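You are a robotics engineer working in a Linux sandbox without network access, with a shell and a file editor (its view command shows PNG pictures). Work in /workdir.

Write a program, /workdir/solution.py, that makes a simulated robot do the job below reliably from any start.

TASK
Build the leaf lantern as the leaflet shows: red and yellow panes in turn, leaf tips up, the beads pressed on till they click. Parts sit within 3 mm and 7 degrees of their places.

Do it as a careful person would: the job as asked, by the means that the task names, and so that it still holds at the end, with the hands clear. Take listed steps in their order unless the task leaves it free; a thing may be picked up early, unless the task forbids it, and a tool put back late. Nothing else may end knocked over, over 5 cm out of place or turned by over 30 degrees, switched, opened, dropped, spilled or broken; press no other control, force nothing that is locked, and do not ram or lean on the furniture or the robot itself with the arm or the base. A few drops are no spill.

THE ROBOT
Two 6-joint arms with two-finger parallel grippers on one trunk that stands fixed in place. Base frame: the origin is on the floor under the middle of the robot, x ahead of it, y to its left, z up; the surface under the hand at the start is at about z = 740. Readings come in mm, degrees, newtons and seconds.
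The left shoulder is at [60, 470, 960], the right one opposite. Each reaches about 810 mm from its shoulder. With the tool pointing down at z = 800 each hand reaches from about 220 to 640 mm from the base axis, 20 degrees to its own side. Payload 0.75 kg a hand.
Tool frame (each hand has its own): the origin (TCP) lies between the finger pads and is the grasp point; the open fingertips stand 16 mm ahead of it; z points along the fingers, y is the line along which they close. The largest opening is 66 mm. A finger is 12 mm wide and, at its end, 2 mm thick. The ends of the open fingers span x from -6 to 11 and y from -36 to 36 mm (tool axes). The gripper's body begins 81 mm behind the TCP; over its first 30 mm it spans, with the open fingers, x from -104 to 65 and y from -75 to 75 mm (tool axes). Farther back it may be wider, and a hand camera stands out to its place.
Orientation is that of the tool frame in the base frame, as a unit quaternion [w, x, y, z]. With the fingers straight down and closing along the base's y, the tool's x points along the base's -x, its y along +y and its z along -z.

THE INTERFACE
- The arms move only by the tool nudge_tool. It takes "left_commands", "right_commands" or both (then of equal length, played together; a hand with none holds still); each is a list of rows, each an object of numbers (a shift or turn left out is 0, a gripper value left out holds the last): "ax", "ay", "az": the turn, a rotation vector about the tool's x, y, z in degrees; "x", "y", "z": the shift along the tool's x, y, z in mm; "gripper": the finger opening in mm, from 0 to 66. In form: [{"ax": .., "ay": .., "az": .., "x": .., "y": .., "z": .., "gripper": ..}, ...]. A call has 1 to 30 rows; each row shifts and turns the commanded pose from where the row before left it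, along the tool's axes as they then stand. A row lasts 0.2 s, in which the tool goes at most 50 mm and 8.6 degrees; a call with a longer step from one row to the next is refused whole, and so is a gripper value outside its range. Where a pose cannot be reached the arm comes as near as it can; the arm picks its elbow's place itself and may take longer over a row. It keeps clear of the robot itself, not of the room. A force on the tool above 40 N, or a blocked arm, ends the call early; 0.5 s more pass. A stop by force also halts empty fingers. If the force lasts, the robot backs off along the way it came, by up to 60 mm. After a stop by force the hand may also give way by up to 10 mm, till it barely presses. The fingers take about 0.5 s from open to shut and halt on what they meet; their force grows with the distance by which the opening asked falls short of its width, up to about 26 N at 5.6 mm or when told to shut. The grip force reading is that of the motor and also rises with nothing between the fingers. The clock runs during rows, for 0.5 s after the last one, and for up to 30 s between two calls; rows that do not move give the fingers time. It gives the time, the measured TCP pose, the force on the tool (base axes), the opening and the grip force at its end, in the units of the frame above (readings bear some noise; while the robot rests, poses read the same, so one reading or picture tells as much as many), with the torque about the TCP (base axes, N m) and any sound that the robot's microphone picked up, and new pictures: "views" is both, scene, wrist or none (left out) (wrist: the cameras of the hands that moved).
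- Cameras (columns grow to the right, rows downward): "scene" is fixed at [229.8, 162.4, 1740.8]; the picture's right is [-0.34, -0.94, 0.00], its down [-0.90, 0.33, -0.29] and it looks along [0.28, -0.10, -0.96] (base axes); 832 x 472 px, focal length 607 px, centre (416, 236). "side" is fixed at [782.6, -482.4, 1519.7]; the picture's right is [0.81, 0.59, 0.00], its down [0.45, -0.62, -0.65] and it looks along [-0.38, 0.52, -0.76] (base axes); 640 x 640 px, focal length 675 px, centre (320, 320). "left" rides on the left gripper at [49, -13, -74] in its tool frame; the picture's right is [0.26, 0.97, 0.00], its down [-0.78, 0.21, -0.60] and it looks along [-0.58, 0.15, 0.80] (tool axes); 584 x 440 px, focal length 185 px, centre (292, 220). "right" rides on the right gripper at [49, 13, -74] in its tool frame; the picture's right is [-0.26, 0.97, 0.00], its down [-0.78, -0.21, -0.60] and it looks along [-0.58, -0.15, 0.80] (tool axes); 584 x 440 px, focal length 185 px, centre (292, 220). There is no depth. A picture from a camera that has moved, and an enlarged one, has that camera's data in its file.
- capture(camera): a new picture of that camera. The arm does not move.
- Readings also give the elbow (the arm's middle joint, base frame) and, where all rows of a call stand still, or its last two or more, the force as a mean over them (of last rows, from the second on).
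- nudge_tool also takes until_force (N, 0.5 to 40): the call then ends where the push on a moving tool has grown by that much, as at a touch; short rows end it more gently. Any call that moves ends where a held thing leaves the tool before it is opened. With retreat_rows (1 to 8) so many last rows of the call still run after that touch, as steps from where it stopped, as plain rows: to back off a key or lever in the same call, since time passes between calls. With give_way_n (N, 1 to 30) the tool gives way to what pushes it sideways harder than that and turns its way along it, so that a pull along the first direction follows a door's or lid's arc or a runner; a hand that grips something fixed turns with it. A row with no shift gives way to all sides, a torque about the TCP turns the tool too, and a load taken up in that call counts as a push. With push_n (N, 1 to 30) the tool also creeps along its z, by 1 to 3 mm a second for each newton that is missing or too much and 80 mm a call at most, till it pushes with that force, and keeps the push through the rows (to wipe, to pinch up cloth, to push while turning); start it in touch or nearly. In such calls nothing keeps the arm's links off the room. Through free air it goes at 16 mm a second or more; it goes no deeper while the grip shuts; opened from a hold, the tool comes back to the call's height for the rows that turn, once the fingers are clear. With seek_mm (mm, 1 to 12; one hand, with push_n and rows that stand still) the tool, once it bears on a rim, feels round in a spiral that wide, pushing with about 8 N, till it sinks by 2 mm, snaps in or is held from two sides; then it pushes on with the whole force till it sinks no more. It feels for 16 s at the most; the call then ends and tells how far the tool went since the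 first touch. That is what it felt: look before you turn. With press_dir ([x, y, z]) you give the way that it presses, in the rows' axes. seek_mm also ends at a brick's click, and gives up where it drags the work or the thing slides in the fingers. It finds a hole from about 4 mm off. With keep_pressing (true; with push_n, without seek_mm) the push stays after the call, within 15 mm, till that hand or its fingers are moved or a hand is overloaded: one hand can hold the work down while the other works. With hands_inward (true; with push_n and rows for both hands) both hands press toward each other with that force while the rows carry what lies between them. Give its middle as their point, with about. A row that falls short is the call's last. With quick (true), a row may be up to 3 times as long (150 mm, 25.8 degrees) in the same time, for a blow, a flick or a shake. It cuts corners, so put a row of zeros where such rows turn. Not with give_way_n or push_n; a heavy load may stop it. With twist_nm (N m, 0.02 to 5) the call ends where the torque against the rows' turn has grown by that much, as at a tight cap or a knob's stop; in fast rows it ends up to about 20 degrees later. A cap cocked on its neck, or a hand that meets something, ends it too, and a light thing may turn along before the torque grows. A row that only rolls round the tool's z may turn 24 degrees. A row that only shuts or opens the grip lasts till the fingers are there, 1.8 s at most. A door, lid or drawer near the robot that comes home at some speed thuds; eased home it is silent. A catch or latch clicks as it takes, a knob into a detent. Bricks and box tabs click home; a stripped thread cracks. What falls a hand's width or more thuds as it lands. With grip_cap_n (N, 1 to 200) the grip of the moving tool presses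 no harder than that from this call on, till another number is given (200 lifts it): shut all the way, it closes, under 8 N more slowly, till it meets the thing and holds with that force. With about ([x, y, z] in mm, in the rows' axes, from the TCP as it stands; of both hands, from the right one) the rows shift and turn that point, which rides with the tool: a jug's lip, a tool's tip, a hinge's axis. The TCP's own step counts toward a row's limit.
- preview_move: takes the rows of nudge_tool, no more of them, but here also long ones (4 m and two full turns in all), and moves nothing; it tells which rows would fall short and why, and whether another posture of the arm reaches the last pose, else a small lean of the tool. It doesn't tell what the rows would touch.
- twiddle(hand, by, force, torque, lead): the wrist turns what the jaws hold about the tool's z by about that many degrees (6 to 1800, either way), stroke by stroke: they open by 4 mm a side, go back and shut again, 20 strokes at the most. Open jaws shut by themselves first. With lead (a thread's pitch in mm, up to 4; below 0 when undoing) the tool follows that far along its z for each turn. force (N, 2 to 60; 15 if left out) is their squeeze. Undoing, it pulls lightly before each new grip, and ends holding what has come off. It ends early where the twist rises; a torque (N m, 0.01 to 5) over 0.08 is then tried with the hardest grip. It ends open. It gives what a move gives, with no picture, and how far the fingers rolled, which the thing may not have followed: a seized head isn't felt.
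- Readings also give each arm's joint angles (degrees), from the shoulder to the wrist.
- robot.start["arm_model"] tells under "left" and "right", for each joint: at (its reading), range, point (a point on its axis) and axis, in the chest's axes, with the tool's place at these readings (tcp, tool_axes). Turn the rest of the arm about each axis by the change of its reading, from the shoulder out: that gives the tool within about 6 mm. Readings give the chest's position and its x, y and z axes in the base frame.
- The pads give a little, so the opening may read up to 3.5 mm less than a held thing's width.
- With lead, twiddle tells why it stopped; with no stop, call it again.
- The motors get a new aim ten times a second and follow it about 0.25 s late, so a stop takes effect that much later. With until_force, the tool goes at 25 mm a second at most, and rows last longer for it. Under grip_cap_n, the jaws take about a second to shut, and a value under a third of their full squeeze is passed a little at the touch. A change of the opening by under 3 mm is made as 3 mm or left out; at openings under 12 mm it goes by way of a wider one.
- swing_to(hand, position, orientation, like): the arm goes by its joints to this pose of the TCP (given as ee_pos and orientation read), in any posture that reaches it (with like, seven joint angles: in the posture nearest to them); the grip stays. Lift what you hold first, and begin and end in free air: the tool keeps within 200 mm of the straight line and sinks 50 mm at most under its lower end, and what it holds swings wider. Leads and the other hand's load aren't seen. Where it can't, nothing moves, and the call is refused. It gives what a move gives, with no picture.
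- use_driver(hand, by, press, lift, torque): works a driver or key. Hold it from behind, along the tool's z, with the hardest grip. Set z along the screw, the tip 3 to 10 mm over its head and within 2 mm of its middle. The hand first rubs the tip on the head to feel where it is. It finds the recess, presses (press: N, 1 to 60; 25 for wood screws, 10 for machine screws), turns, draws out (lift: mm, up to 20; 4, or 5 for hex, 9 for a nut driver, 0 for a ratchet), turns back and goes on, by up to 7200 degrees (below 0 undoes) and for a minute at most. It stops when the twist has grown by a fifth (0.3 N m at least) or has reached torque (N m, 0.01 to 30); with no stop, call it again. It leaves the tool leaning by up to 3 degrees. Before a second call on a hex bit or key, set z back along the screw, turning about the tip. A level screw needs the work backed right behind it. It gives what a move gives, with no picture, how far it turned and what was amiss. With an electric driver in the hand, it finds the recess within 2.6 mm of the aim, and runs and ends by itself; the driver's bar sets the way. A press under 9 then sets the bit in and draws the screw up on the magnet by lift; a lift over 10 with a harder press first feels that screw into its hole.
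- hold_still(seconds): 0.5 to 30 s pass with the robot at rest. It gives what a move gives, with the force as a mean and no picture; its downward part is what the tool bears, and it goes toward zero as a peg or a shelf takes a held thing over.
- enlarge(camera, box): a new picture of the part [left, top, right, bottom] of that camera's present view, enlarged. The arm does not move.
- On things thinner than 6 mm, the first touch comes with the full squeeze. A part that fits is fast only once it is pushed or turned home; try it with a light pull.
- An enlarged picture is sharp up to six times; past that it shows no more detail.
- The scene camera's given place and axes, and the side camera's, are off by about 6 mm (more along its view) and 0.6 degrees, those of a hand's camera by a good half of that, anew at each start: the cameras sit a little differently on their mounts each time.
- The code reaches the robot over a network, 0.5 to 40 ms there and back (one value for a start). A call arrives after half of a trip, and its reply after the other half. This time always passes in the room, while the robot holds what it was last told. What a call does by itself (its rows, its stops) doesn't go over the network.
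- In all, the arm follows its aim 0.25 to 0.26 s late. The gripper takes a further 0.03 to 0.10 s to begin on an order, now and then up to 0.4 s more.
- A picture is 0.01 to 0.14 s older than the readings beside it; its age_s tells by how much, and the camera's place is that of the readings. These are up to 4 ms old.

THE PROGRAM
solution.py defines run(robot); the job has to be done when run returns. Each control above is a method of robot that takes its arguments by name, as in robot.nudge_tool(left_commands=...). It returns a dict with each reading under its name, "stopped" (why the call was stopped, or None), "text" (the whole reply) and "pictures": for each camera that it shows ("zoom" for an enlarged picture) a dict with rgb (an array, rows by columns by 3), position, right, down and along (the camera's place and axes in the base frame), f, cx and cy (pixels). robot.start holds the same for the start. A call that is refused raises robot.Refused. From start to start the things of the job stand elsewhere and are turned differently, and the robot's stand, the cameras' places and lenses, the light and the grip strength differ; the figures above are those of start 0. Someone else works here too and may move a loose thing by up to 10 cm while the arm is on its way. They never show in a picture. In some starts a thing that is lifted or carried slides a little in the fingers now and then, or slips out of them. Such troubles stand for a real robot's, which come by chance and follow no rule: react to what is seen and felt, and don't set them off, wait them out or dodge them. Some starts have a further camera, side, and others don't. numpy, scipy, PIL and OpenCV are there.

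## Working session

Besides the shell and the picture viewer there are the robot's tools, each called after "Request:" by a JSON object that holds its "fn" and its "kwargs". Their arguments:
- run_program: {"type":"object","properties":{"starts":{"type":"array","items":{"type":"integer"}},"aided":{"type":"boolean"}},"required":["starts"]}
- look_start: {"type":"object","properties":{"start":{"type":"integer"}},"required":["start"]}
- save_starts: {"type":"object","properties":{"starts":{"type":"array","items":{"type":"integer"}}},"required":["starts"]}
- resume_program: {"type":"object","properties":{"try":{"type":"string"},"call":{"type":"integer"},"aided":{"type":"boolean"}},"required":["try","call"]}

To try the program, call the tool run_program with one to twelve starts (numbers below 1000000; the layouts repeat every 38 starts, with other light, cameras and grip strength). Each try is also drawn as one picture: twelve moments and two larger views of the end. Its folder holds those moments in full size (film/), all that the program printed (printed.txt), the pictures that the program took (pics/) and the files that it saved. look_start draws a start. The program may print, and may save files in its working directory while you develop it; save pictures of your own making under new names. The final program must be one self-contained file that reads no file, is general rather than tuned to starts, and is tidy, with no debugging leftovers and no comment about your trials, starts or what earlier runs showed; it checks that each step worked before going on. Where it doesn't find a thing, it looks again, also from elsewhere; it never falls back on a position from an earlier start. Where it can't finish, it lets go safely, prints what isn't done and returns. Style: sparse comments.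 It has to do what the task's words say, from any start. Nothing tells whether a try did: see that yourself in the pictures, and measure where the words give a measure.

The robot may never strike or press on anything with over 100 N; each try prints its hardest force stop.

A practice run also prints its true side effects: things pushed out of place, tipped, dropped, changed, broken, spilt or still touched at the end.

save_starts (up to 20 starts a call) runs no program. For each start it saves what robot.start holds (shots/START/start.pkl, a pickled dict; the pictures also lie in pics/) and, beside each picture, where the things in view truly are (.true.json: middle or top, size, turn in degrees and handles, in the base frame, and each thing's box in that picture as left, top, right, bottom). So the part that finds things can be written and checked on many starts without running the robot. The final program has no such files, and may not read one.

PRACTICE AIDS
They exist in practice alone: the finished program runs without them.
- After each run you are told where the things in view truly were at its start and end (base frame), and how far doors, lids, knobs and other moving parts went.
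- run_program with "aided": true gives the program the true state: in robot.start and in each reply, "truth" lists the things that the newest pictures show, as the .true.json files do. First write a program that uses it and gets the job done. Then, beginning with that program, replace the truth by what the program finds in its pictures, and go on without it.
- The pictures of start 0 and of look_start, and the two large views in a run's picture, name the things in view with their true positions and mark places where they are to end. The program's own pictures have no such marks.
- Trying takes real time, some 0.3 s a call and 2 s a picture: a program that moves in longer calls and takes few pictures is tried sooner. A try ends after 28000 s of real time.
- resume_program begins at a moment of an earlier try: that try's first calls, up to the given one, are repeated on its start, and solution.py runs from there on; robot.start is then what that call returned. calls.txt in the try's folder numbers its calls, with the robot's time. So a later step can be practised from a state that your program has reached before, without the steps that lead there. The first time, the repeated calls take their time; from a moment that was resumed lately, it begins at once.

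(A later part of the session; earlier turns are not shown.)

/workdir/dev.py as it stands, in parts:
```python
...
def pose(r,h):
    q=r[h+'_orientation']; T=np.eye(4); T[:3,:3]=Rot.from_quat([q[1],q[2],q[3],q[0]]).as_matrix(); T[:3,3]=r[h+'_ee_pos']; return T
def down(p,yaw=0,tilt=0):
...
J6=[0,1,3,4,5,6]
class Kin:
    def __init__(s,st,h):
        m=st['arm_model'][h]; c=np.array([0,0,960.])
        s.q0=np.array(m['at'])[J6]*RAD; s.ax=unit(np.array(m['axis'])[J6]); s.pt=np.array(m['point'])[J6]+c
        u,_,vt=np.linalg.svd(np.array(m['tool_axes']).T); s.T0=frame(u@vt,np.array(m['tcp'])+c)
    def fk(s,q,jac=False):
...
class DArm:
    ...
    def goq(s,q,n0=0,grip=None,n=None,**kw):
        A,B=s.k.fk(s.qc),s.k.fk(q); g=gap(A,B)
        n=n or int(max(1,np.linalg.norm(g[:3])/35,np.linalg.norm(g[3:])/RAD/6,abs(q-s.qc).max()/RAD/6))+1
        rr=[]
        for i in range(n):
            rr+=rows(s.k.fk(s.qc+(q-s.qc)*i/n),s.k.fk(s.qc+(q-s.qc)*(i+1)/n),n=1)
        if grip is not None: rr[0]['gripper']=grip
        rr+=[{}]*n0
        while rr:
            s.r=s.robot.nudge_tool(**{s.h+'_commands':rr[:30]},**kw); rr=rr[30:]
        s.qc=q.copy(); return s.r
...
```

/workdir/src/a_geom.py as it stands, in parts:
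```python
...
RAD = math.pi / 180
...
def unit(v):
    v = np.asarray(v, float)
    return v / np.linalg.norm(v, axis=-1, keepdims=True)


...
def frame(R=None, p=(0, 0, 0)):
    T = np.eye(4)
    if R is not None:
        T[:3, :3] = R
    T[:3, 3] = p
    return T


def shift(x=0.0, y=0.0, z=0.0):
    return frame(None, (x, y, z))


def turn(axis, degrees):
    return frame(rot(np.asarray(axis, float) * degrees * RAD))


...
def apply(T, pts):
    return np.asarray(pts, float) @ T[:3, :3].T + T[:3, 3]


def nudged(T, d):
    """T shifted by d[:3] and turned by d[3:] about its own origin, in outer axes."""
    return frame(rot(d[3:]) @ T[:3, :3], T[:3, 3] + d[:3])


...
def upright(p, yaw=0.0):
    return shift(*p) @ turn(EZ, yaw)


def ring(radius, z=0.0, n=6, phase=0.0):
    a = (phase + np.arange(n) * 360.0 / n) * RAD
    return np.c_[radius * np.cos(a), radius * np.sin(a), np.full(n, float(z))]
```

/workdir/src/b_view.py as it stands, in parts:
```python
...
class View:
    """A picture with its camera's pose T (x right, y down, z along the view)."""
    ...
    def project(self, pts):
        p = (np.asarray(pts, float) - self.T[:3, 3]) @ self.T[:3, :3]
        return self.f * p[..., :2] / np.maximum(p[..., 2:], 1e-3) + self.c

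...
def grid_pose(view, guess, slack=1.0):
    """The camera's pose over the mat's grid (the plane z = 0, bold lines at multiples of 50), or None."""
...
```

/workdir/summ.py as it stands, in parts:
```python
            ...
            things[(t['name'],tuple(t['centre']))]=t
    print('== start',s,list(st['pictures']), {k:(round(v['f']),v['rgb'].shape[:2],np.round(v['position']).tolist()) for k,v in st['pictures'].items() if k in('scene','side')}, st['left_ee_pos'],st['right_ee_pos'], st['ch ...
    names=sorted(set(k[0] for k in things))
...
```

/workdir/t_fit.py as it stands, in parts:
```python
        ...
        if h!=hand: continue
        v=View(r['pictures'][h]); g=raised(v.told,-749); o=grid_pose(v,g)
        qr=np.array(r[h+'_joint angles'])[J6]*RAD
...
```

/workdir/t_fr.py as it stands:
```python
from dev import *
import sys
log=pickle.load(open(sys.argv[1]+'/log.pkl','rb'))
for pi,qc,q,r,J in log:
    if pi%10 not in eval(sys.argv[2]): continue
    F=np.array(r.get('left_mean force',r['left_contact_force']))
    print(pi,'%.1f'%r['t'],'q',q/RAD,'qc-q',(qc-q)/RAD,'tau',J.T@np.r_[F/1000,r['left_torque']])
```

Request:
{"fn": "run_program", "kwargs": {"starts": [1,3], "aided": true}}

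```text
start 1: the program ran to its end; ended at 251 s after 229 calls; force stops 0; side effects: none; picture: runs/006_start1/film.png
truly, at the start (base frame, mm): lantern base middle [482.0, 90.0, 763.0], turned -90.0 degrees; electric tea light middle [317.0, 52.0, 768.0], turned -166.0 degrees; grooved post middle [492.0, 370.0, 809.0], turned -90.0 degrees; grooved post middle [492.0, 315.0, 809.0], turned -90.0 degrees; grooved post middle [492.0, 260.0, 809.0], turned -90.0 degrees; grooved post middle [572.0, 370.0, 809.0], turned -90.0 degrees; grooved post middle [572.0, 315.0, 809.0], turned -90.0 degrees; grooved post middle [572.0, 260.0, 809.0], turned -90.0 degrees; red leaf pane middle [463.0, -55.0, 793.0], turned -90.0 degrees; yellow leaf pane middle [568.0, -55.0, 793.0], turned -90.0 degrees; red leaf pane middle [463.0, -140.0, 793.0], turned -90.0 degrees; yellow leaf pane middle [568.0, -140.0, 793.0], turned -90.0 degrees; red leaf pane middle [463.0, -225.0, 793.0], turned -90.0 degrees; yellow leaf pane middle [568.0, -225.0, 793.0], turned -90.0 degrees; lantern roof middle [377.0, 310.0, 764.0], turned -90.0 degrees; wooden bead middle [329.0, -224.0, 757.0], turned 134.0 degrees
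truly, at the end (base frame, mm): lantern base middle [482.0, 90.0, 763.0], turned -90.0 degrees; electric tea light middle [317.0, 52.0, 768.0], turned -166.0 degrees; grooved post middle [492.0, 370.0, 809.0], turned -90.0 degrees; grooved post middle [492.0, 315.0, 809.0], turned -90.0 degrees; grooved post middle [492.0, 260.0, 809.0], turned -90.0 degrees; grooved post middle [572.0, 370.0, 809.0], turned -90.0 degrees; grooved post middle [572.0, 315.0, 809.0], turned -90.0 degrees; grooved post middle [572.0, 260.0, 809.0], turned -90.0 degrees; red leaf pane middle [463.0, -55.0, 793.0], turned -90.0 degrees; yellow leaf pane middle [568.0, -55.0, 793.0], turned -90.0 degrees; red leaf pane middle [463.0, -140.0, 793.0], turned -90.0 degrees; yellow leaf pane middle [568.0, -140.0, 793.0], turned -90.0 degrees; red leaf pane middle [463.0, -225.0, 793.0], turned -90.0 degrees; yellow leaf pane middle [568.0, -225.0, 793.0], turned -90.0 degrees; lantern roof middle [377.0, 310.0, 764.0], turned -90.0 degrees; wooden bead middle [329.0, -224.0, 757.0], turned 134.0 degrees

start 3: the program ran to its end; ended at 252 s after 229 calls; force stops 0; side effects: none; picture: runs/006_start3/film.png
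truly, at the start (base frame, mm): lantern base middle [482.0, -10.0, 763.0], turned -90.0 degrees; electric tea light middle [344.0, -68.0, 768.0], turned 165.0 degrees; grooved post middle [492.0, 270.0, 809.0], turned -90.0 degrees; grooved post middle [492.0, 215.0, 809.0], turned -90.0 degrees; grooved post middle [492.0, 160.0, 809.0], turned -90.0 degrees; grooved post middle [572.0, 270.0, 809.0], turned -90.0 degrees; grooved post middle [572.0, 215.0, 809.0], turned -90.0 degrees; grooved post middle [572.0, 160.0, 809.0], turned -90.0 degrees; red leaf pane middle [463.0, -155.0, 793.0], turned -90.0 degrees; yellow leaf pane middle [568.0, -155.0, 793.0], turned -90.0 degrees; red leaf pane middle [463.0, -240.0, 793.0], turned -90.0 degrees; yellow leaf pane middle [568.0, -240.0, 793.0], turned -90.0 degrees; red leaf pane middle [463.0, -325.0, 793.0], turned -90.0 degrees; yellow leaf pane middle [568.0, -325.0, 793.0], turned -90.0 degrees; lantern roof middle [368.0, 236.0, 764.0], turned -25.0 degrees; wooden bead middle [300.0, -259.0, 757.0], turned 163.0 degrees
truly, at the end (base frame, mm): lantern base middle [482.0, -10.0, 763.0], turned -90.0 degrees; electric tea light middle [344.0, -68.0, 768.0], turned 165.0 degrees; grooved post middle [492.0, 270.0, 809.0], turned -90.0 degrees; grooved post middle [492.0, 215.0, 809.0], turned -90.0 degrees; grooved post middle [492.0, 160.0, 809.0], turned -90.0 degrees; grooved post middle [572.0, 270.0, 809.0], turned -90.0 degrees; grooved post middle [572.0, 215.0, 809.0], turned -90.0 degrees; grooved post middle [572.0, 160.0, 809.0], turned -90.0 degrees; red leaf pane middle [463.0, -155.0, 793.0], turned -90.0 degrees; yellow leaf pane middle [568.0, -155.0, 793.0], turned -90.0 degrees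; red leaf pane middle [463.0, -240.0, 793.0], turned -90.0 degrees; yellow leaf pane middle [568.0, -240.0, 793.0], turned -90.0 degrees; red leaf pane middle [463.0, -325.0, 793.0], turned -90.0 degrees; yellow leaf pane middle [568.0, -325.0, 793.0], turned -90.0 degrees; lantern roof middle [368.0, 236.0, 764.0], turned -25.0 degrees; wooden bead middle [300.0, -259.0, 757.0], turned 163.0 degrees
```

```bash
cd /workdir; python3 t_fr.py runs/006_start1 [0] | awk '{$3="";print}' | tr -s ' '
```

```text
0 4.4 [37.38 36.57 57.43 0.28 85.98 37.54] qc-q [-0.08 0.67 -0.26 -0.25 -0.36 -0.29] tau [ 0.19 0.61 1.84 0.05 1.47 -0.01]
0 5.3 [37.39 36.84 57.27 0.58 86.08 37.53] qc-q [ 0.02 0.5 0.05 -0.35 -0.26 -0.07] tau [-0.13 0.84 2.05 -0.1 1.4 -0.02]
0 6.2 [37.41 36.89 57.24 0.84 86.01 37.54] qc-q [ 0.09 0.55 0.23 -0.41 0.01 0.12] tau [0.18 0.08 0.78 0.04 0.64 0.03]
0 7.2 [37.5 36.99 57.25 0.79 86.22 37.62] qc-q [ 0.11 0.55 0.37 -0.16 0. 0.23] tau [-0.11 -0.09 0.1 -0.04 0.11 -0.02]
0 8.1 [37.61 37.04 57.44 1.17 86.26 37.94] qc-q [ 0.09 0.6 0.33 -0.34 0.16 0.12] tau [ 0.27 -0.69 -0.04 0.08 0.25 0.01]
0 9.0 [37.66 36.99 57.58 1.24 86.26 37.98] qc-q [ 0.15 0.75 0.34 -0.21 0.36 0.28] tau [-0.24 -1.21 -0.81 -0.14 -0.14 -0.03]
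0 9.9 [37.84 37.39 57.45 1.21 86.88 38.16] qc-q [ 0.07 0.45 0.61 0.02 -0.06 0.29] tau [ 0.23 -0.66 -0.22 0.09 0.12 -0.02]
0 10.8 [37.8 37.36 58.19 1.7 86.96 38.42] qc-q [ 0.21 0.58 0.03 -0.26 0.06 0.23] tau [-0.21 -0.12 0.78 -0.09 0.71 0.03]
0 11.7 [37.9 37.75 58.05 1.95 87.39 38.51] qc-q [ 0.21 0.29 0.32 -0.32 -0.17 0.35] tau [0.53 0.37 1.5 0.17 1.13 0.03]
0 12.6 [38.06 37.8 58.19 2.02 87.44 39.12] qc-q [ 0.15 0.34 0.32 -0.19 -0.02 -0.07] tau [ 0.47 -0.34 -0.05 0.18 0.14 -0.02]
0 13.6 [38.05 37.91 58.04 2.4 87.78 39.09] qc-q [ 0.26 0.33 0.63 -0.37 -0.16 0.16] tau [ 0.18 0.06 0.59 -0.01 0.44 -0.04]
0 14.5 [38.3 37.85 58.32 2.3 87.77 39.23] qc-q [ 0.11 0.49 0.49 -0.07 0.05 0.22] tau [ 0.34 -0.59 -0.61 0.15 -0.27 -0.02]
0 15.4 [38.27 38.09 58.44 2.86 88.29 39.27] qc-q [ 0.24 0.35 0.53 -0.43 -0.27 0.38] tau [ 0.1 -0.95 -0.69 0.07 -0.1 -0.02]
0 16.3 [38.3 38.13 58.46 2.68 88.37 39.32] qc-q [ 0.11 0.21 0.35 -0.45 -0.55 0.14] tau [-0.26 0.49 1.49 -0.13 1.08 -0. ]
0 17.2 [38.28 38.07 58.58 2.49 87.88 39.3 ] qc-q [ 0.03 0.17 0.09 -0.45 -0.26 -0.05] tau [ 0.1 -0.24 0.35 0.05 0.51 0.01]
0 18.1 [38.28 38.07 58.17 2.29 87.87 39.32] qc-q [-0.07 0.07 0.35 -0.46 -0.44 -0.27] tau [ 0.2 0.86 2.02 0.05 1.36 -0.01]
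0 19.1 [38.28 38.17 57.96 1.88 87.86 38.9 ] qc-q [-0.17 -0.12 0.41 -0.25 -0.64 -0.04] tau [-0.28 0.22 1.3 -0.08 1.13 0.02]
0 20.0 [38.14 38.06 58.14 1.67 87.36 38.76] qc-q [-0.13 -0.12 0.08 -0.24 -0.34 -0.11] tau [ 0.36 -0.11 -0.14 0.17 -0. -0.03]
0 20.9 [38. 38.13 57.98 1.5 87.44 38.64] qc-q [-0.1 -0.29 0.09 -0.27 -0.62 -0.19] tau [ 0.15 0.34 1.06 0.06 0.88 -0.01]
0 21.8 [37.94 38.03 58.09 1.33 86.83 38.7 ] qc-q [-0.13 -0.29 -0.17 -0.29 -0.21 -0.44] tau [0.27 0.19 0.28 0.19 0.23 0.03]
0 22.7 [37.81 38.05 57.96 1. 86.75 38.14] qc-q [-0.1 -0.4 -0.19 -0.17 -0.33 -0.08] tau [0.02 1.15 1.33 0.05 0.7 0.02]
0 23.6 [37.54 38.16 57.46 1.1 86.91 37.87] qc-q [ 0.06 -0.62 0.16 -0.47 -0.69 -0.01] tau [0.13 0.68 0.89 0. 0.56 0. ]
0 24.6 [37.58 38.02 57.42 0.84 86.57 37.92] qc-q [-0.07 -0.58 0.05 -0.41 -0.55 -0.27] tau [0.26 0.47 1.26 0.1 0.91 0.02]
0 25.5 [37.54 37.99 57.24 0.56 86.42 37.56] qc-q [-0.13 -0.65 0.08 -0.33 -0.6 -0.11] tau [-0.25 0.95 1.53 -0.07 0.95 0.01]
0 26.4 [37.35 38.06 57.04 0.32 85.86 37.39] qc-q [-0.05 -0.82 0.12 -0.28 -0.24 -0.14] tau [ 0.02 0.18 -0.23 0.06 -0.24 0.03]
0 27.3 [37.3 37.95 56.78 0.22 85.74 37.35] qc-q [-0.1 -0.81 0.24 -0.39 -0.32 -0.3 ] tau [ 0.06 1.14 1.32 -0. 0.57 0. ]
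0 28.2 [37.24 38.05 56.5 -0.01 85.8 36.85] qc-q [-0.13 -1.01 0.37 -0.35 -0.58 0.01] tau [-0.2 0.44 0.4 -0.03 0.17 0.04]
0 29.2 [37.16 38.01 56.6 -0.27 85.22 36.79] qc-q [-0.15 -1.07 0.12 -0.3 -0.2 -0.13] tau [-0.17 -0.53 -1.18 -0.07 -0.77 -0. ]
0 30.1 [36.95 37.98 56.59 -0.18 85.18 36.57] qc-q [-0.04 -1.14 -0.02 -0.59 -0.36 -0.12] tau [-0.1 0.8 1.07 0.03 0.52 0.05]
0 31.0 [36.86 37.91 56.28 -0.43 85.04 36.5 ] qc-q [-0.06 -1.17 0.13 -0.54 -0.42 -0.25] tau [-0.14 1.04 1.21 -0.03 0.58 0.02]
0 31.9 [36.78 37.99 56.11 -0.65 85.01 35.98] qc-q [-0.07 -1.34 0.16 -0.52 -0.59 0.07] tau [0.63 0.94 1.06 0.3 0.56 0.02]
0 32.8 [36.74 37.89 56.15 -0.97 84.45 36.08] qc-q [-0.13 -1.35 -0.03 -0.4 -0.22 -0.23] tau [ 0.6 0.22 -0.26 0.25 -0.31 -0.01]
0 33.8 [36.55 37.93 55.57 -1.24 84.61 35.91] qc-q [-0.04 -1.49 0.4 -0.33 -0.59 -0.25] tau [-0.41 0.94 0.96 -0.13 0.45 -0.02]
0 34.7 [36.46 37.81 55.78 -1.38 83.93 35.38] qc-q [-0.05 -1.46 0.04 -0.39 -0.11 0.08] tau [ 0.48 1.17 0.38 0.18 -0.25 0.03]
0 35.6 [36.34 37.81 55.56 -1.6 84.01 35.39] qc-q [-0.04 -1.57 0.1 -0.37 -0.39 -0.14] tau [0.16 1.37 1.3 0.11 0.47 0. ]
0 36.5 [36.31 37.74 55.58 -1.97 83.77 35.51] qc-q [-0.1 -1.6 -0.06 -0.2 -0.35 -0.45] tau [ 0.18 1.06 0.22 0.09 -0.28 0.01]
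0 37.4 [35.96 37.75 55.36 -1.75 83.82 34.68] qc-q [ 0.15 -1.71 0.01 -0.62 -0.6 0.18] tau [ 0.08 1.02 0.68 -0. 0.14 -0. ]
0 38.3 [35.98 37.56 55.54 -2.13 83.12 34.74] qc-q [ 0.02 -1.62 -0.32 -0.44 -0.1 -0.09] tau [ 0.14 0.45 -0.42 0.04 -0.57 -0.01]
0 39.4 [36.09 37.67 55.61 -1.96 83.37 34.95] qc-q [ 0.16 -1.48 -0.02 -0.11 0.15 0.2 ] tau [-0.02 -0.2 -1.01 -0.04 -0.88 -0.02]
0 40.3 [36.17 37.75 55.52 -1.22 83.85 35.07] qc-q [ 0.34 -1.31 0.45 -0.35 0.17 0.58] tau [ 0.15 -0.95 -1.97 0.01 -1.44 -0.02]
0 41.2 [36.64 37.72 56.04 -0.9 84.24 36.1 ] qc-q [ 0.11 -1.03 0.3 -0.17 0.28 0.06] tau [ 0.62 -0.19 -1. 0.17 -0.92 -0.02]
0 42.1 [36.89 37.7 56.01 -0.45 85.1 36.65] qc-q [ 0.11 -0.76 0.7 -0.12 -0.08 0.01] tau [-0.22 -0.36 -1.18 -0.13 -0.98 -0. ]
0 43.0 [37.18 37.67 57.06 -0.04 85.21 36.79] qc-q [ 0.08 -0.48 0.03 -0.03 0.31 0.36] tau [-0.21 -1.04 -1.56 -0.16 -0.94 -0.02]
0 43.9 [37.37 37.77 57.04 0.52 85.85 37.62] qc-q [ 0.14 -0.33 0.43 -0.09 0.17 0.03] tau [ 0.04 -0.4 -0.69 -0.01 -0.52 -0.02]
0 44.8 [37.56 37.86 57.13 1.11 86.81 37.78] qc-q [ 0.19 -0.17 0.72 -0.18 -0.29 0.37] tau [ 0.11 -0.57 -0.52 -0.01 -0.27 -0.06]
0 45.8 [37.8 37.73 58.02 1.77 86.85 38.42] qc-q [ 0.2 0.21 0.2 -0.34 0.17 0.23] tau [ 0.01 -0.01 0.05 -0.03 -0.03 -0. ]
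0 46.7 [37.98 37.81 57.97 2.27 87.61 39.03] qc-q [ 0.28 0.38 0.63 -0.34 -0.09 0.13] tau [-0.58 -0.49 -0.42 -0.2 -0.17 0.02]
10 47.6 [37.72 37.71 55.43 -2.24 87.53 39.39] qc-q [-0.01 -1.16 -0.33 -0.63 -0.03 0.34] tau [ 0.46 0.97 1.06 0.19 0.41 -0.02]
20 48.7 [37.7 37.72 55.13 -2.39 87.64 39.6 ] qc-q [ 0.02 -1.17 -0.02 -0.48 -0.14 0.14] tau [ 0.05 0.82 0.68 0.07 0.16 -0.03]
10 50.8 [37.61 37.65 56.64 2.85 87.67 34.41] qc-q [ 0.02 0.28 0.73 -0.21 -0.15 -0.14] tau [-0.14 -0.74 -0.54 -0.03 -0.11 0.03]
20 51.9 [37.59 37.68 56.66 2.92 87.71 34.39] qc-q [ 0.04 0.25 0.71 -0.27 -0.2 -0.12] tau [ 0.11 -0.73 -0.69 0.06 -0.26 0.03]
10 52.9 [38.11 37.74 57.72 -1.19 87.68 37. ] qc-q [ 0.27 -1.9 0.49 -0.72 0.12 0.51] tau [ 0.02 -0.41 -2.25 -0. -1.89 -0.01]
20 54.0 [38.1 37.85 57.5 -1.22 87.95 36.98] qc-q [ 0.28 -2.01 0.7 -0.7 -0.15 0.52] tau [-0.03 -0.39 -1.9 -0.01 -1.59 -0.02]
10 56.1 [36.69 37.65 54.95 -1.83 87.26 37.98] qc-q [ 0.02 -0.64 0.09 -0.4 -0.61 0.16] tau [ 0.01 0.9 0.74 -0.03 0.28 0.02]
20 57.2 [36.66 37.54 55.11 -1.81 87.05 37.97] qc-q [ 0.04 -0.53 -0.06 -0.42 -0.41 0.17] tau [0.12 0.22 0.27 0.03 0.2 0.01]
10 58.1 [37.33 37.68 58.43 3.07 87.09 37.95] qc-q [ 0.33 -0.78 0.97 -0.15 -0.36 0.2 ] tau [-0.2 -0.85 -1.52 -0.04 -0.98 0.01]
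20 59.2 [37.42 37.71 58.54 3.12 87.2 37.93] qc-q [ 0.23 -0.82 0.87 -0.2 -0.47 0.23] tau [-0.01 -0.62 -1.41 0.01 -0.98 -0.01]
10 61.4 [37.65 37.57 55.87 1.73 86.18 36.35] qc-q [ 0.22 -0.66 -0.34 -0.37 -0.41 -0.23] tau [-0.24 0.77 1.14 -0.07 0.75 0.05]
20 62.5 [37.65 37.51 55.7 1.77 86.08 36.34] qc-q [ 0.22 -0.6 -0.18 -0.41 -0.31 -0.23] tau [-0.16 0.99 1.34 -0.03 0.79 0.01]
10 63.6 [37.22 37.91 58.36 -0.25 86.26 36.16] qc-q [ 0.04 0.5 0.76 -0.57 -0.21 0.02] tau [ 0.29 -0.58 -0.4 0.13 -0.06 -0.04]
20 64.7 [37.28 37.83 58.74 -0.53 86.16 36.25] qc-q [-0.02 0.58 0.39 -0.3 -0.11 -0.07] tau [ 0.14 -0.76 -0.72 0.08 -0.2 0.01]
10 66.8 [37.35 37.81 56.85 2.44 84.54 37.66] qc-q [ 0.24 -1.06 -0.17 -0.06 -0.56 0.33] tau [0.27 0.58 0.91 0.01 0.64 0.01]
20 68.0 [37.4 37.81 56.65 2.39 84.48 37.72] qc-q [ 0.19 -1.06 0.03 -0.01 -0.5 0.28] tau [-0.08 0.87 1.09 -0.12 0.62 -0.01]
10 68.9 [35.99 37.94 57.37 -0.8 88.12 34.62] qc-q [ 0.07 0.3 1.09 -0.73 -0.24 -0.01] tau [ 0.08 -0.9 -0.67 0.09 -0.17 0.05]
20 70.0 [35.91 37.99 57.6 -0.86 88.16 34.54] qc-q [ 0.15 0.25 0.86 -0.68 -0.28 0.07] tau [ 0.01 -0.75 -0.69 0.02 -0.3 0.06]
10 72.1 [36.62 37.87 57.01 1.89 84.4 34.57] qc-q [ 0.19 -1.67 -0.06 -0.08 -0.39 0. ] tau [ 0.27 0.3 -0.61 0.09 -0.65 -0.06]
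20 73.2 [36.67 37.84 56.98 1.82 84.36 34.62] qc-q [ 0.15 -1.65 -0.03 -0.01 -0.36 -0.05] tau [-0. 0.26 -0.6 0.03 -0.63 -0.02]
10 74.2 [36.67 37.73 55.62 1.32 84.4 37.89] qc-q [ 0.35 -1.39 -0.29 -0.81 0.01 0.4 ] tau [-0.32 0.99 0.95 -0.13 0.32 -0.03]
20 75.3 [36.71 37.69 55.6 1.25 84.38 37.93] qc-q [ 0.31 -1.35 -0.27 -0.74 0.04 0.35] tau [-0.03 1.36 1.01 0.01 0.19 -0. ]
10 77.4 [36.44 37.93 56.41 -1.91 86.18 39.5 ] qc-q [-0.03 0.64 0.15 -0.43 0.21 0.31] tau [0.13 0.34 0.88 0.15 0.59 0.02]
20 78.5 [36.43 38.02 56.33 -1.93 86.33 39.5 ] qc-q [-0.02 0.55 0.23 -0.4 0.06 0.32] tau [ 0.18 -0.21 0.47 0.09 0.49 -0.01]
10 79.4 [36.9 38.17 56.97 -0.22 86.4 39.96] qc-q [ 0.23 0.43 0.19 -0.19 -0.06 0.26] tau [-0.17 0.01 1.2 -0.08 1.07 -0.01]
20 80.5 [36.9 38.21 56.91 -0.15 86.52 39.96] qc-q [ 0.22 0.4 0.25 -0.27 -0.18 0.27] tau [ 0.01 0.39 1.21 -0.03 0.85 -0.01]
10 82.7 [38.32 38.21 57.64 0.23 86.07 39.17] qc-q [ 0.34 -1.09 0.69 -0.22 -0.28 -0.2 ] tau [-0.26 -0.64 -1.27 -0.14 -0.81 0.01]
20 83.8 [38.33 38.17 57.71 0.23 86.04 39.07] qc-q [ 0.32 -1.05 0.61 -0.22 -0.25 -0.1 ] tau [ 0.1 -0.65 -1.47 0.01 -0.99 0.03]
```

```bash
cd /workdir; cat > plot.py <<'EOF'
import numpy as np, cv2
def plot(series,path,w=1400,h=220):
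    im=np.full((h*len(series),w,3),255,np.uint8); cols=[(200,0,0),(0,0,220),(0,150,0),(150,0,150),(0,150,150),(0,0,0)]
    for i,(name,ys) in enumerate(series):
        allv=np.concatenate([np.asarray(y[1] if isinstance(y,tuple) else y,float) for y in ys]); lo,hi=np.nanmin(allv),np.nanmax(allv); hi+=1e-9
        allx=np.concatenate([np.asarray(y[0],float) if isinstance(y,tuple) else np.arange(len(y)) for y in ys]); x0,x1=allx.min(),allx.max()+1e-9
        Y=lambda v:int(i*h+h-10-(v-lo)/(hi-lo)*(h-25))
        st=10**np.floor(np.log10((hi-lo)/2)); st=st*(5 if (hi-lo)/st>14 else 2 if (hi-lo)/st>7 else 1)
        for v in np.arange(np.ceil(lo/st)*st,hi,st):
            cv2.line(im,(50,Y(v)),(w,Y(v)),(215,215,215)); cv2.putText(im,'%.4g'%round(v,6),(2,Y(v)+4),0,.4,(0,0,0))
        cv2.putText(im,name+'  x %.3g..%.3g'%(x0,x1),(60,i*h+12),0,.5,(0,0,0))
        for y,c in zip(ys,cols):
            sc=isinstance(y,tuple); x,y=y if sc else (np.arange(len(y)),y)
            P=[(int(55+(a-x0)/(x1-x0)*(w-65)),Y(b)) for a,b in zip(x,y) if np.isfinite(b)]
            for p in P: cv2.circle(im,p,2,c,-1)
            if not sc: cv2.polylines(im,[np.array(P)],False,c)
    cv2.imwrite(path,im)
EOF
python3 - <<'EOF'
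from dev import *
from plot import plot
S=[]
logs=[pickle.load(open(f'runs/006_start{s}/log.pkl','rb')) for s in (1,3)]
for j in range(6):
    S.append((f'J{j+1} qc-q',[[ (qc[j]/RAD-np.array(r['left_joint angles'])[J6][j]) for pi,qc,q,r,J in log if pi<20] for log in logs]))
plot(S,'pics/p.png')
for i in (0,62,124): print([l for l in logs[0] if l[0]<20][i][2]/RAD)
EOF
```

```text
[37.38 36.57 57.43  0.28 85.98 37.54]
[ 48.15   9.13 111.36   0.4   60.6   88.4 ]
[45.41 36.63 69.43 -5.01 34.97  9.  ]
```

View /workdir/pics/p.png

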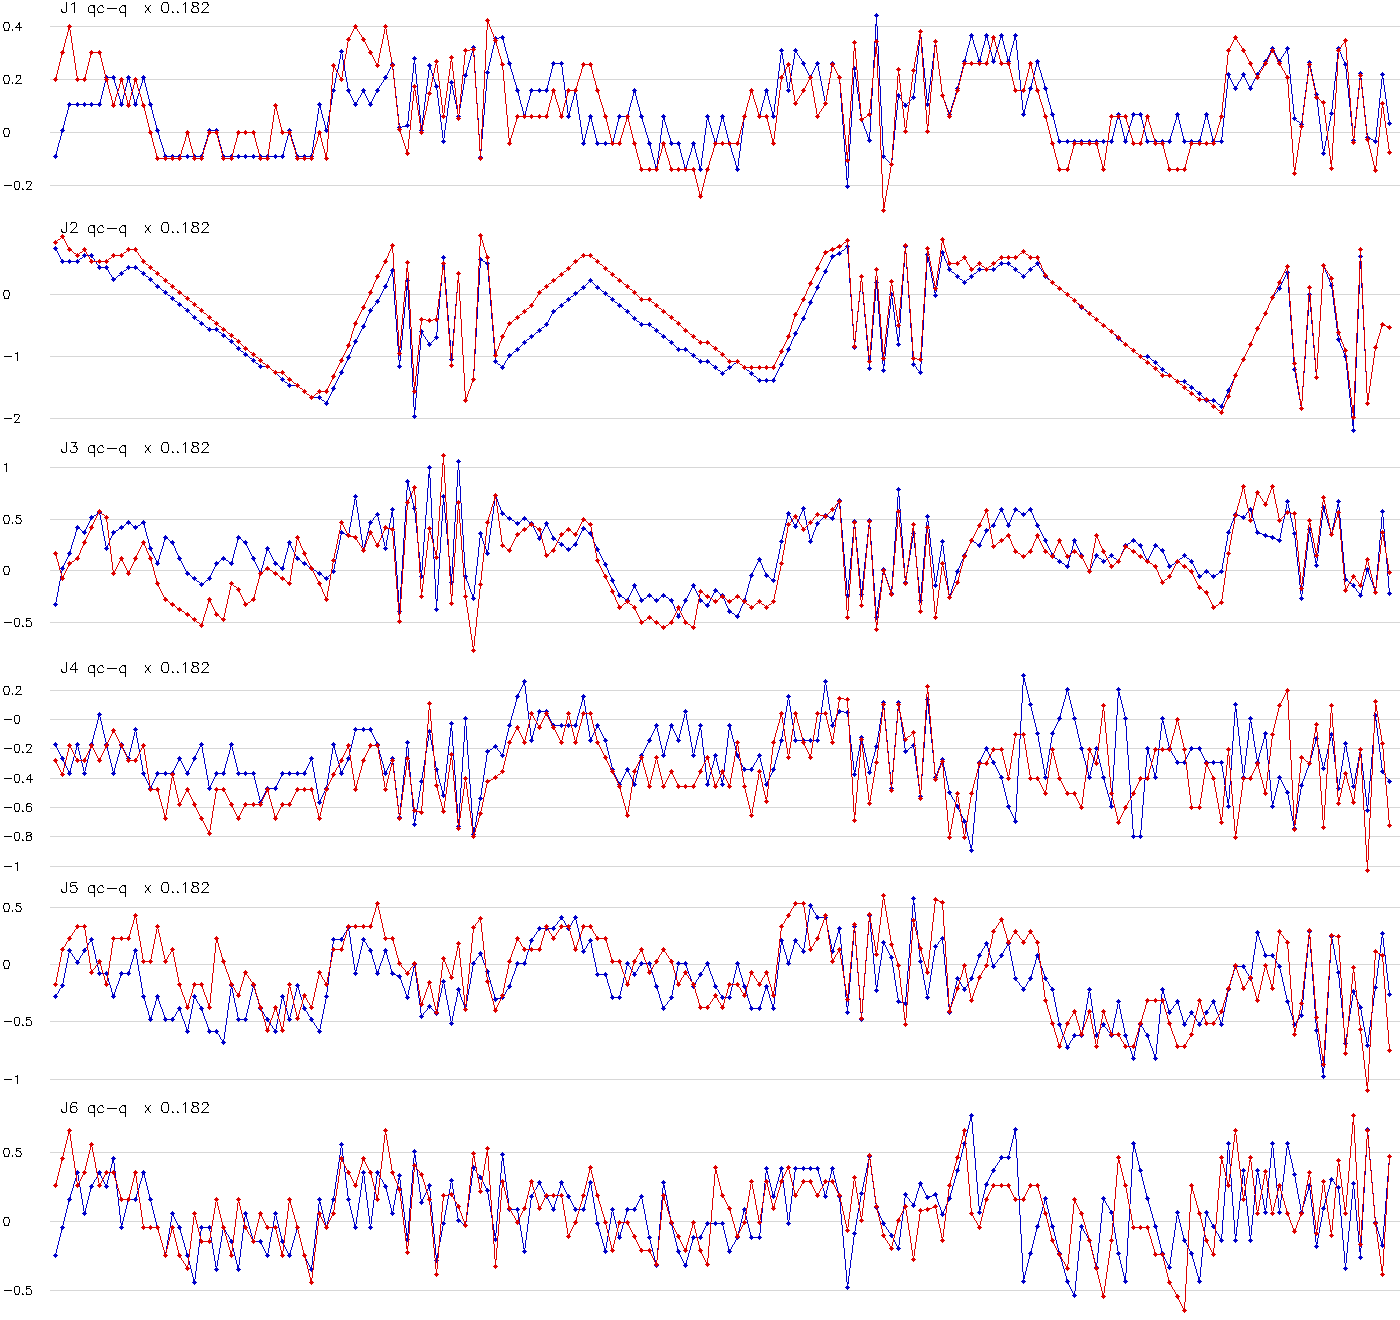

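```bash
cd /workdir && cat > src/c_arm.py <<'EOF'


# ---------------------------------------------------------------- arms

JOINTS = [0, 1, 3, 4, 5, 6]
SURFACE = 745.0


class Trouble(Exception):
    """A step that did not work as meant."""


def angle_about(axis, a, b):
    return math.atan2(axis @ np.cross(a, b), a @ b - (a @ axis) * (b @ axis))


class Chain:
    """An arm's kinematics as its motors see it, in the base frame."""

    def __init__(self, model, chest):
        self.axes = unit(np.array(model["axis"])[JOINTS])
        self.points = np.array(model["point"])[JOINTS] + chest
        self.limits = np.array(model["range"])[JOINTS] * RAD
        u, _, vt = np.linalg.svd(np.array(model["tool_axes"]).T)
        self.home = frame(u @ vt, np.array(model["tcp"]) + chest)
        self.home, self.axes, self.points = self.links(-np.array(model["at"])[JOINTS] * RAD)
        self.shoulder, self.elbow, self.wrist = self.points[[1, 2, 4]]
        self.wrist_in_tool = apply(inv(self.home), self.wrist)

    def links(self, q):
        """The tool's pose, and each joint's axis and point."""
        R, p = np.eye(3), np.zeros(3)
        axes, points = np.empty((6, 3)), np.empty((6, 3))
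        for i in range(6):
            axes[i], points[i] = R @ self.axes[i], R @ self.points[i] + p
            R = R @ rot(self.axes[i] * q[i])
            p = points[i] - R @ self.points[i]
        return frame(R, p) @ self.home, axes, points

    def fk(self, q):
        return self.links(q)[0]

    def jacobian(self, q):
        T, axes, points = self.links(q)
        return T, np.r_[np.cross(axes, T[:3, 3] - points).T, axes.T]

    def ik(self, T):
        """Joint angles with the elbow up and the wrist bent down; None out of reach."""
        a = self.axes
        goal = apply(T, self.wrist_in_tool) - self.shoulder
        upper, fore = self.elbow - self.shoulder, self.wrist - self.elbow
        cos = (goal @ goal - upper @ upper - fore @ fore) / (2 * math.sqrt((upper @ upper) * (fore @ fore)))
        if abs(cos) > 1:
            return None
        q = np.zeros(6)
        q[0] = angle_about(a[0], np.cross(a[1], EZ), goal)
        q[2] = math.acos(cos) - angle_about(a[2], upper, fore)
        q[1] = angle_about(a[1], upper + rot(a[2] * q[2]) @ fore, rot(-a[0] * q[0]) @ goal)
        rest = (rot(a[0] * q[0]) @ rot(a[1] * (q[1] + q[2]))).T @ T[:3, :3] @ self.home[:3, :3].T
        aim = rest @ a[5]
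        q[4] = math.acos(np.clip(aim @ a[5], -1, 1))
        q[3] = angle_about(a[3], rot(a[4] * q[4]) @ a[5], aim)
        q[5] = angle_about(a[5], a[4], (rot(a[3] * q[3]) @ rot(a[4] * q[4])).T @ rest @ a[4])
        return q


class Calibration:
    """Kalman filter from motor angles to the true pose over the mat.

    State: joint offsets 0:6, sag 6:12, stand 12:18, camera mount 18:24, link lengths 24:26, and joint
    offsets that hold only near the last picture 26:32.
    """

    LOCAL = 0.09 * RAD

    def __init__(self, chain, mount):
        self.chain, self.mount = chain, mount
        self.x = np.zeros(32)
        self.x[14] = -SURFACE
        spread = np.r_[np.array([1, 1, 1, 3, 3, 3]) * RAD, np.array([0, .1, .15, .5, .5, 0]) * RAD,
                       15, 15, 8, np.array([.1, .1, 1]) * RAD, 3, 3, 3, [.35 * RAD] * 3, 1, 1, [self.LOCAL] * 6]
        self.P = np.diag(spread ** 2)
        self.seen_at = np.zeros(6)

    def nearness(self, q):
        return math.exp(-np.linalg.norm(q - self.seen_at) / (25 * RAD))

    def load(self, q):
        T, axes, points = self.chain.links(q)
        centres = [(points[1] + points[2]) / 2, (points[2] + points[4]) / 2, points[4], apply(T, (-10, 0, -110))]
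        carried = np.array([[0, 0, 0, 0], [1.5, 1, .5, 1], [0, 1, .5, 1], [0, 0, 0, 1], [0, 0, 0, 1], [0, 0, 0, 0]])
        lever = carried @ np.array(centres) - carried.sum(1)[:, None] * points
        return 0.00981 * (axes[:, 1] * lever[:, 0] - axes[:, 0] * lever[:, 1])

    def offsets(self, q):
        return self.x[:6] + self.x[6:12] * self.load(q) + self.x[26:] * self.nearness(q)

    def stand(self):
        return frame(rot(self.x[15:18]), self.x[12:15])

    def stretch(self, points):
        return unit(points[[2, 4]] - points[[1, 2]])

    def tool(self, q):
        T, _, points = self.chain.links(q + self.offsets(q))
        T[:3, 3] += self.x[24:26] @ self.stretch(points)
        return self.stand() @ T

    def lens(self):
        return nudged(self.mount, self.x[18:24])

    def joints(self, T):
        T = inv(self.stand()) @ T
        true = self.chain.ik(T)
        if true is None:
            return None
        true = self.chain.ik(shift(*-self.x[24:26] @ self.stretch(self.chain.links(true)[2])) @ T)
        if true is None:
            return None
        return true - self.offsets(true - self.offsets(true - self.x[:6]))

    def expect(self, q):
        """The camera's pose at q, its derivative by the state, and its covariance."""
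        fade = np.r_[np.ones(26), [self.nearness(q)] * 6]
        self.x *= fade
        self.P = self.P * np.outer(fade, fade) + np.diag((1 - fade ** 2) * self.LOCAL ** 2)
        self.seen_at = q.copy()
        tool, stand = self.tool(q), self.stand()
        T = tool @ self.lens()
        _, axes, points = self.chain.links(q + self.offsets(q))
        axes, points = axes @ stand[:3, :3].T, apply(stand, points)
        J = np.r_[np.cross(axes, T[:3, 3] - points).T, axes.T]
        H = np.zeros((6, 32))
        H[:, :6], H[:, 6:12], H[:, 26:] = J, J * self.load(q), J
        H[:, 12:18] = np.eye(6)
        H[:3, 15:18] = np.cross(np.eye(3), T[:3, 3] - stand[:3, 3]).T
        H[:3, 18:21] = H[3:, 21:24] = tool[:3, :3]
        H[:3, 24:26] = self.stretch(points).T
        return T, H, H @ self.P @ H.T + np.diag([.15 ** 2] * 3 + [(.05 * RAD) ** 2] * 3)

    def learn(self, q, seen, cov, gate=60):
        for _ in range(3):
            T, H, S = self.expect(q)
            e, S = gap(T, seen), S + cov
            if _ == 0:
                before, self.surprise = self.x.copy(), e @ np.linalg.solve(S, e)
                if self.surprise > gate:
                    return False
            K = np.linalg.solve(S, H @ self.P).T
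            self.x = before + K @ (e + H @ (self.x - before))
        self.P = self.P - K @ H @ self.P
        self.P = (self.P + self.P.T) / 2
        return True


class Arm:
    """One arm. Poses are true poses over the mat; commands allow for each joint's dead band."""

    def __init__(self, robot, side):
        self.robot, self.side = robot, side
        self.chain = Chain(robot.start["arm_model"][side], np.array(robot.start["chest position"]))
        self.read(robot.start)
        self.cal = Calibration(self.chain, inv(self.chain.fk(self.q)) @ View(robot.start["pictures"][side]).told)
        self.lead = np.zeros(6)
        self.opening = 66.0
        self.locks = 0

    def read(self, reply):
        self.reply = reply
        w, x, y, z = reply[self.side + "_orientation"]
        told = frame(Rotation.from_quat([x, y, z, w]).as_matrix(), reply[self.side + "_ee_pos"])
        angles = np.array(reply[self.side + "_joint angles"])[JOINTS] * RAD
        T, J = self.chain.jacobian(angles)
        w = 1 / np.r_[[0.06] * 3, [0.04 * RAD] * 3]
        A = np.r_[J * w[:, None], np.eye(6) / (0.04 * RAD)]
        self.q = angles + np.linalg.lstsq(A, np.r_[gap(T, told) * w, np.zeros(6)], rcond=None)[0]
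        self.width = reply[self.side + "_gripper_width"]
        self.force = np.array(reply.get(self.side + "_mean force", reply[self.side + "_contact_force"]))

    @property
    def pose(self):
        return self.cal.tool(self.q)

    def edge(self, q, way):
        """How far the command has to lead each joint for it to move that way."""
        reach = min(abs(self.cal.load(q)[1]) / 13, 1.2)
        middle = np.array([0, -0.15 - 0.45 * reach, 0.1, 0, -0.05, 0])
        half = np.array([0.14, 0.6 + 0.5 * reach, 0.3, 0.12, 0.24, 0.14])
        return (middle + way * half) * RAD

    def send(self, commands, rest=0, grip=None, free=True, **options):
        """Play joint commands, one a row."""
        start, command = self.q, self.q + self.lead
        T, rows = self.chain.fk(command), []
        for goal in commands:
            d = gap(T, self.chain.fk(goal))
            n = int(max(np.linalg.norm(d[:3]) / 48, np.linalg.norm(d[3:]) / (8.3 * RAD))) + 1
            for _ in range(n):
                step = np.r_[d[:3] @ T[:3, :3], d[3:] @ T[:3, :3] / RAD] / n
                rows.append(dict(zip(("x", "y", "z", "ax", "ay", "az"), map(float, step))))
                T = nudged(T, d / n)
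            command = goal
        rows += [{} for _ in range(rest)]
        if grip is not None:
            rows[0]["gripper"] = self.opening = float(grip)
        self.heard = ""
        for i in range(0, len(rows), 30):
            self.read(self.robot.nudge_tool(**{self.side + "_commands": rows[i:i + 30]}, **options))
            self.heard += self.reply["text"]
            if self.reply["stopped"]:
                self.lead = self.edge(self.q, 0)
                return False
        self.lead = command - self.q
        if free:
            low, high = self.edge(self.q, -1), self.edge(self.q, 1)
            moved = np.abs(self.q - start) > 0.2 * RAD
            self.lead = np.where(moved, np.clip(self.lead, low, high), np.clip(self.lead, low - RAD, high + RAD))
        return True

    def follow(self, path, **options):
        """Go through joint angles, leading each joint by its dead band."""
        commands, anchor, lead = [], self.q.copy(), self.lead.copy()
        for q in path:
            moves = np.abs(q - anchor) > 0.04 * RAD
            lead = np.where(moves, self.edge(q, np.sign(q - anchor)), lead)
            anchor = np.where(moves, q, anchor)
            commands.append(anchor + lead)
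        done = self.send(commands, **options)
        if done and options.get("free", True) and len(path) > 1:
            driven = np.abs(path[-1] - path[max(0, len(path) - 4)]) > 0.5 * RAD
            self.lead = np.where(driven, lead, self.lead)
        return done

    def reachable(self, T, bend=24):
        q = self.cal.joints(T)
        if q is None or q[2] < bend * RAD or q[4] < 10 * RAD:
            return None
        room = np.minimum(q - self.chain.limits[:, 0], self.chain.limits[:, 1] - q)
        return q if room.min() > 4 * RAD else None

    def fractions(self, rows):
        n = int(rows * 1.25 + 1.5)
        speed = np.minimum(1, np.minimum(np.arange(n) + 1, n - np.arange(n) - 0.5) / max(1, min(3, n / 3)))
        return np.cumsum(speed) / speed.sum()

    def line(self, T, step=30, **options):
        """Straight to a pose."""
        A = self.pose
        d = gap(A, T)
        rows = max(np.linalg.norm(d[:3]) / step, np.linalg.norm(d[3:]) / (6 * RAD))
        path = [self.cal.joints(nudged(A, d * s)) for s in self.fractions(rows)]
        if any(q is None for q in path) or np.abs(np.diff([self.q] + path, axis=0)).max() > 40 * RAD:
            raise Trouble("no straight way for the %s arm" % self.side)
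        return self.follow(path, **options)

    def swing(self, q, **options):
        """By the joints to these angles."""
        d = gap(self.chain.fk(self.q), self.chain.fk(q))
        rows = max(np.linalg.norm(d[:3]) / 36, np.linalg.norm(d[3:]) / (7 * RAD), np.abs(q - self.q).max() / (8 * RAD))
        return self.follow([self.q + (q - self.q) * s for s in self.fractions(rows)], **options)

    def settle(self, T, tip=(0, 0, 0), tol=(0.5, 2.0, 0.6), tries=5):
        """Bring the tool's point tip to where pose T has it; tol is level and upright mm, and degrees."""
        weight = 1 / np.r_[tol[0], tol[0], tol[1], [tol[2] * RAD] * 3]
        at = shift(*tip)
        for n in range(tries + 1):
            now = self.pose @ at
            e = gap(now, T @ at)
            off = max(np.linalg.norm(e[:2]) / tol[0], abs(e[2]) / tol[1], np.linalg.norm(e[3:]) / (tol[2] * RAD))
            if off < 1 or n == tries:
                return off
            _, axes, points = self.chain.links(self.q + self.cal.offsets(self.q))
            J = np.r_[np.cross(axes, apply(inv(self.cal.stand()), now[:3, 3]) - points).T, axes.T] * weight[:, None]
            best = None
            for used in itertools.product((0, 1), repeat=6):
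                used = np.array(used, bool)
                dq = np.zeros(6)
                A = J[:, used]
                dq[used] = np.linalg.solve(A.T @ A + np.eye(used.sum()) / (6 * RAD) ** 2, A.T @ (e * weight))
                slip = np.abs(self.edge(self.q, np.sign(dq)) - self.lead) if False else 0
                cost = np.sum((J @ dq - e * weight) ** 2) + np.sum(used * np.sum((J * 0.05 * RAD) ** 2, 0)) + 0.01 * used.sum()
                if best is None or cost < best[0]:
                    best = cost, dq
            self.follow([self.q + best[1]], rest=1)

    def grip(self, opening, **options):
        self.send([], rest=2, grip=opening, free=False, **options)
        return self.width

    def look(self):
        """A picture from the hand, which also trues the arm against the mat's grid."""
        view = View(self.robot.capture(camera=self.side)["pictures"][self.side])
        guess, _, S = self.cal.expect(self.q)
        found = grid_pose(view, guess, 1.0 if np.sqrt(np.diag(S)[:3]).max() > 2.0 else 0.25)
        view.locked = found is not None and found[3][0] > 0.8 * found[3][1] and self.cal.learn(self.q, found[0], 4 * found[1])
        self.locks += view.locked
        view.found, view.guess = found, guess
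        view.T = self.cal.expect(self.q)[0]
        return view

    def zoom(self, view, pts, margin=8):
        """An enlarged picture of these points, from where view was taken."""
        px = view.project(pts)
        low, high = np.maximum(px.min(0) - margin, 0), np.minimum(px.max(0) + margin, view.size)
        box = [int(low[0]), int(low[1]), int(high[0]) + 1, int(high[1]) + 1]
        return View(self.robot.enlarge(camera=self.side, box=box)["pictures"]["zoom"], view.T)


def pointing(p, yaw=0.0, tilt=0.0):
    """The tool at p, fingers down, then tilted so that they point toward the heading yaw."""
    return upright(p, yaw) @ frame(np.diag([-1.0, 1, -1])) @ turn(EY, -tilt)
EOF
cat > lib.py <<'EOF'
import glob as _g, pickle, time, sys
for _f in sorted(_g.glob('/workdir/src/[a-y]_*.py')): exec(compile(open(_f).read(),_f,'exec'))
np.set_printoptions(precision=2, suppress=True, linewidth=190)
EOF
python3 - <<'EOF'
from lib import *
st=pickle.load(open('shots/3/start.pkl','rb'))
class R: start=st
for h in ('left','right'):
    a=Arm(R,h); print(a.q/RAD, a.chain.ik(a.chain.fk(a.q))/RAD, a.pose, a.cal.load(a.q)); print(a.chain.axes,a.chain.points)
    rng=np.random.default_rng(0); w=0
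    for i in range(200):
        q=np.array([rng.uniform(0,70),rng.uniform(-10,60),rng.uniform(20,120),rng.uniform(-80,80),rng.uniform(10,110),rng.uniform(-170,170)])*RAD
        w=max(w,abs(gap(a.chain.fk(a.chain.ik(a.chain.fk(q))),a.chain.fk(q))).max())
    print(w)
    for q in ([37.38,36.57,57.43,0.28,85.98,37.54],[48.15,9.13,111.36,0.4,60.6,88.4],[45.41,36.63,69.43,-5.01,34.97,9.]): print(a.cal.load(np.array(q)*RAD))
    t=time.time()
    for i in range(100): a.cal.joints(a.pose)
    print(time.time()-t)
EOF
```

```text
[54.99 31.82 54.35 -0.05 94.63 54.87] [55.   31.83 54.33 -0.05 94.64 54.87] [[ -1.     0.    -0.01 350.11]
 [  0.     1.     0.01  56.17]
 [  0.01   0.01  -1.   258.81]
 [  0.     0.     0.     1.  ]] [ 0.   12.57  5.92  0.08  0.04 -0.  ]
[[ 0.  0. -1.]
 [ 0.  1.  0.]
 [ 0.  1. -0.]
 [-0.  0. -1.]
 [ 0.  1.  0.]
 [ 0.  0. -1.]] [[  60.    470.    912.  ]
 [  60.    470.    960.  ]
 [ 119.52  470.02 1260.01]
 [ 119.58  470.01 1460.05]
 [ 119.56  469.99 1560.01]
 [ 119.52  470.03 1664.72]]
0.12937267361701288
[ 0.   13.17  5.95  0.06  0.08  0.  ]
[ 0.    8.45  5.06  0.08 -0.01 -0.  ]
[ 0.   13.52  6.29  0.05  0.63  0.  ]
0.0816798210144043
[16.51 -2.67 96.94 -0.09 86.19 16.44] [16.51 -2.67 96.94 -0.09 86.19 16.43] [[  -1.     -0.     -0.01  389.11]
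 [  -0.      1.     -0.   -372.82]
 [   0.01   -0.     -1.    295.42]
 [   0.      0.      0.      1.  ]] [0.   7.41 5.96 0.03 0.09 0.  ]
[[ 0.  0.  1.]
 [ 0.  1.  0.]
 [ 0.  1. -0.]
 [-0. -0.  1.]
 [ 0.  1. -0.]
 [-0. -0.  1.]] [[  60.   -470.    911.9 ]
 [  60.   -470.    960.  ]
 [ 119.5  -470.02 1259.97]
 [ 119.43 -469.97 1460.02]
 [ 119.45 -470.03 1559.98]
 [ 119.38 -469.98 1664.68]]
0.16492082833704558
[ 0.   13.17  5.95  0.06  0.08  0.  ]
[ 0.    8.45  5.06  0.08 -0.01  0.  ]
[ 0.   13.52  6.29  0.05  0.63  0.  ]
0.08715271949768066
```

```bash
cd /workdir; cat > solution.py <<'EOF'
import sys; sys.path.insert(0,'/workdir')
from lib import *
def run(robot):
    out=open('log.txt','w')
    def P(*a): print(*a,file=out,flush=True)
    L,R=Arm(robot,'left'),Arm(robot,'right'); views=[]
    def look(a,name=''):
        v=a.look(); P(a.side,name,'lock',v.locked, None if v.found is None else (gap(v.guess,v.found[0])/np.r_[1,1,1,RAD,RAD,RAD],v.found[2:],round(a.cal.surprise,1) if hasattr(a.cal,'surprise') else 0)); v.q=a.q; v.side=a.side; v.name=name; v.tool=a.pose; views.append(v); return v
    def zoom(a,v,pts,name):
        z=a.zoom(v,pts); z.name=name; z.side=a.side; views.append(z)
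    def go(a,T,s=True,name=''):
        a.swing(a.reachable(T))
        if s:
            es=[gap(a.pose,T)/np.r_[1,1,1,RAD,RAD,RAD]]
            for i in range(4):
                if a.settle(T,tol=(0.3,1.0,0.3),tries=0)<1: break
                a.settle(T,tol=(0.3,1.0,0.3),tries=1); es.append(gap(a.pose,T)/np.r_[1,1,1,RAD,RAD,RAD])
            P('   ',*es)
        return look(a,name)
    box=lambda c,s:np.array(list(itertools.product(*[(c[i]-s[i],c[i]+s[i]) for i in range(3)])))
    for a,o,sg in ((L,R,1),(R,L,-1)):
        o.swing(o.reachable(pointing([300,-sg*430,250],-sg*-40)))
        for p,yaw,tilt in [((340,60,170),0,0),((340,100,150),-70,0),((340,100,150),70,0),((380,40,160),0,35),((330,40,160),0,-20),((330,0,130),30,10)]:
            go(a,pointing([p[0],40+sg*(p[1]-40),p[2]],-sg*30+yaw*sg,tilt))
        P(a.cal.x[:12]/RAD,a.cal.x[12:15],a.cal.x[18:21],np.sqrt(np.diag(a.cal.P))[[12,13,14,18,19,20]],a.cal.x[24:26])
        W=lambda x,y,z:apply(a.cal.stand(),[x,y,z])
        if a is L:
            for yaw in (0,-60,60):
                v=go(a,pointing(W(432,40,815),yaw),name='base'); zoom(a,v,box(W(432,40,778),(85,85,1)),'base')
                for h in ring(62,0,6,30)[[2,3]]: zoom(a,v,box(W(432+h[0],40+h[1],778),(10,10,1)),'hole')
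            go(a,pointing(W(432,40,900)),False)
            for yaw,tilt,dx in ((0,0,0),(0,-30,0),(-90,0,0),(-180,0,0),(60,0,0)):
                T=pointing(W(442+dx,210,895),yaw,tilt)
                if a.reachable(T) is None: P('no',yaw); continue
                v=go(a,T,name='post'); zoom(a,v,box(W(442,210,850),(14,14,20)),'posttop'); zoom(a,v,box(W(442,210,810),(14,14,60)),'post')
            v=go(a,pointing(W(442+49,210-13,905)),name='post'); zoom(a,v,box(W(442,210,850),(14,14,20)),'posttop')
            go(a,pointing(W(380,100,920)),False)
        else:
            for yaw,tilt in ((0,0),(90,0),(45,0)):
                v=go(a,pointing(W(413,-105,875),yaw,tilt),name='pane'); zoom(a,v,box(W(413,-105,793),(8,32,48)),'pane')
            v=go(a,pointing(W(300,-105,875),0,0),False)
            v=go(a,pointing(W(350,-105,800),0,20),name='pane'); zoom(a,v,box(W(413,-105,793),(8,32,48)),'pane'); zoom(a,v,box(W(413,-105,755),(8,32,10)),'stand')
            v=go(a,pointing(W(300,-105,875),0,0),False)
    pickle.dump([v.__dict__ for v in views],open('views.pkl','wb'))
EOF
```

```text
(no output)
```

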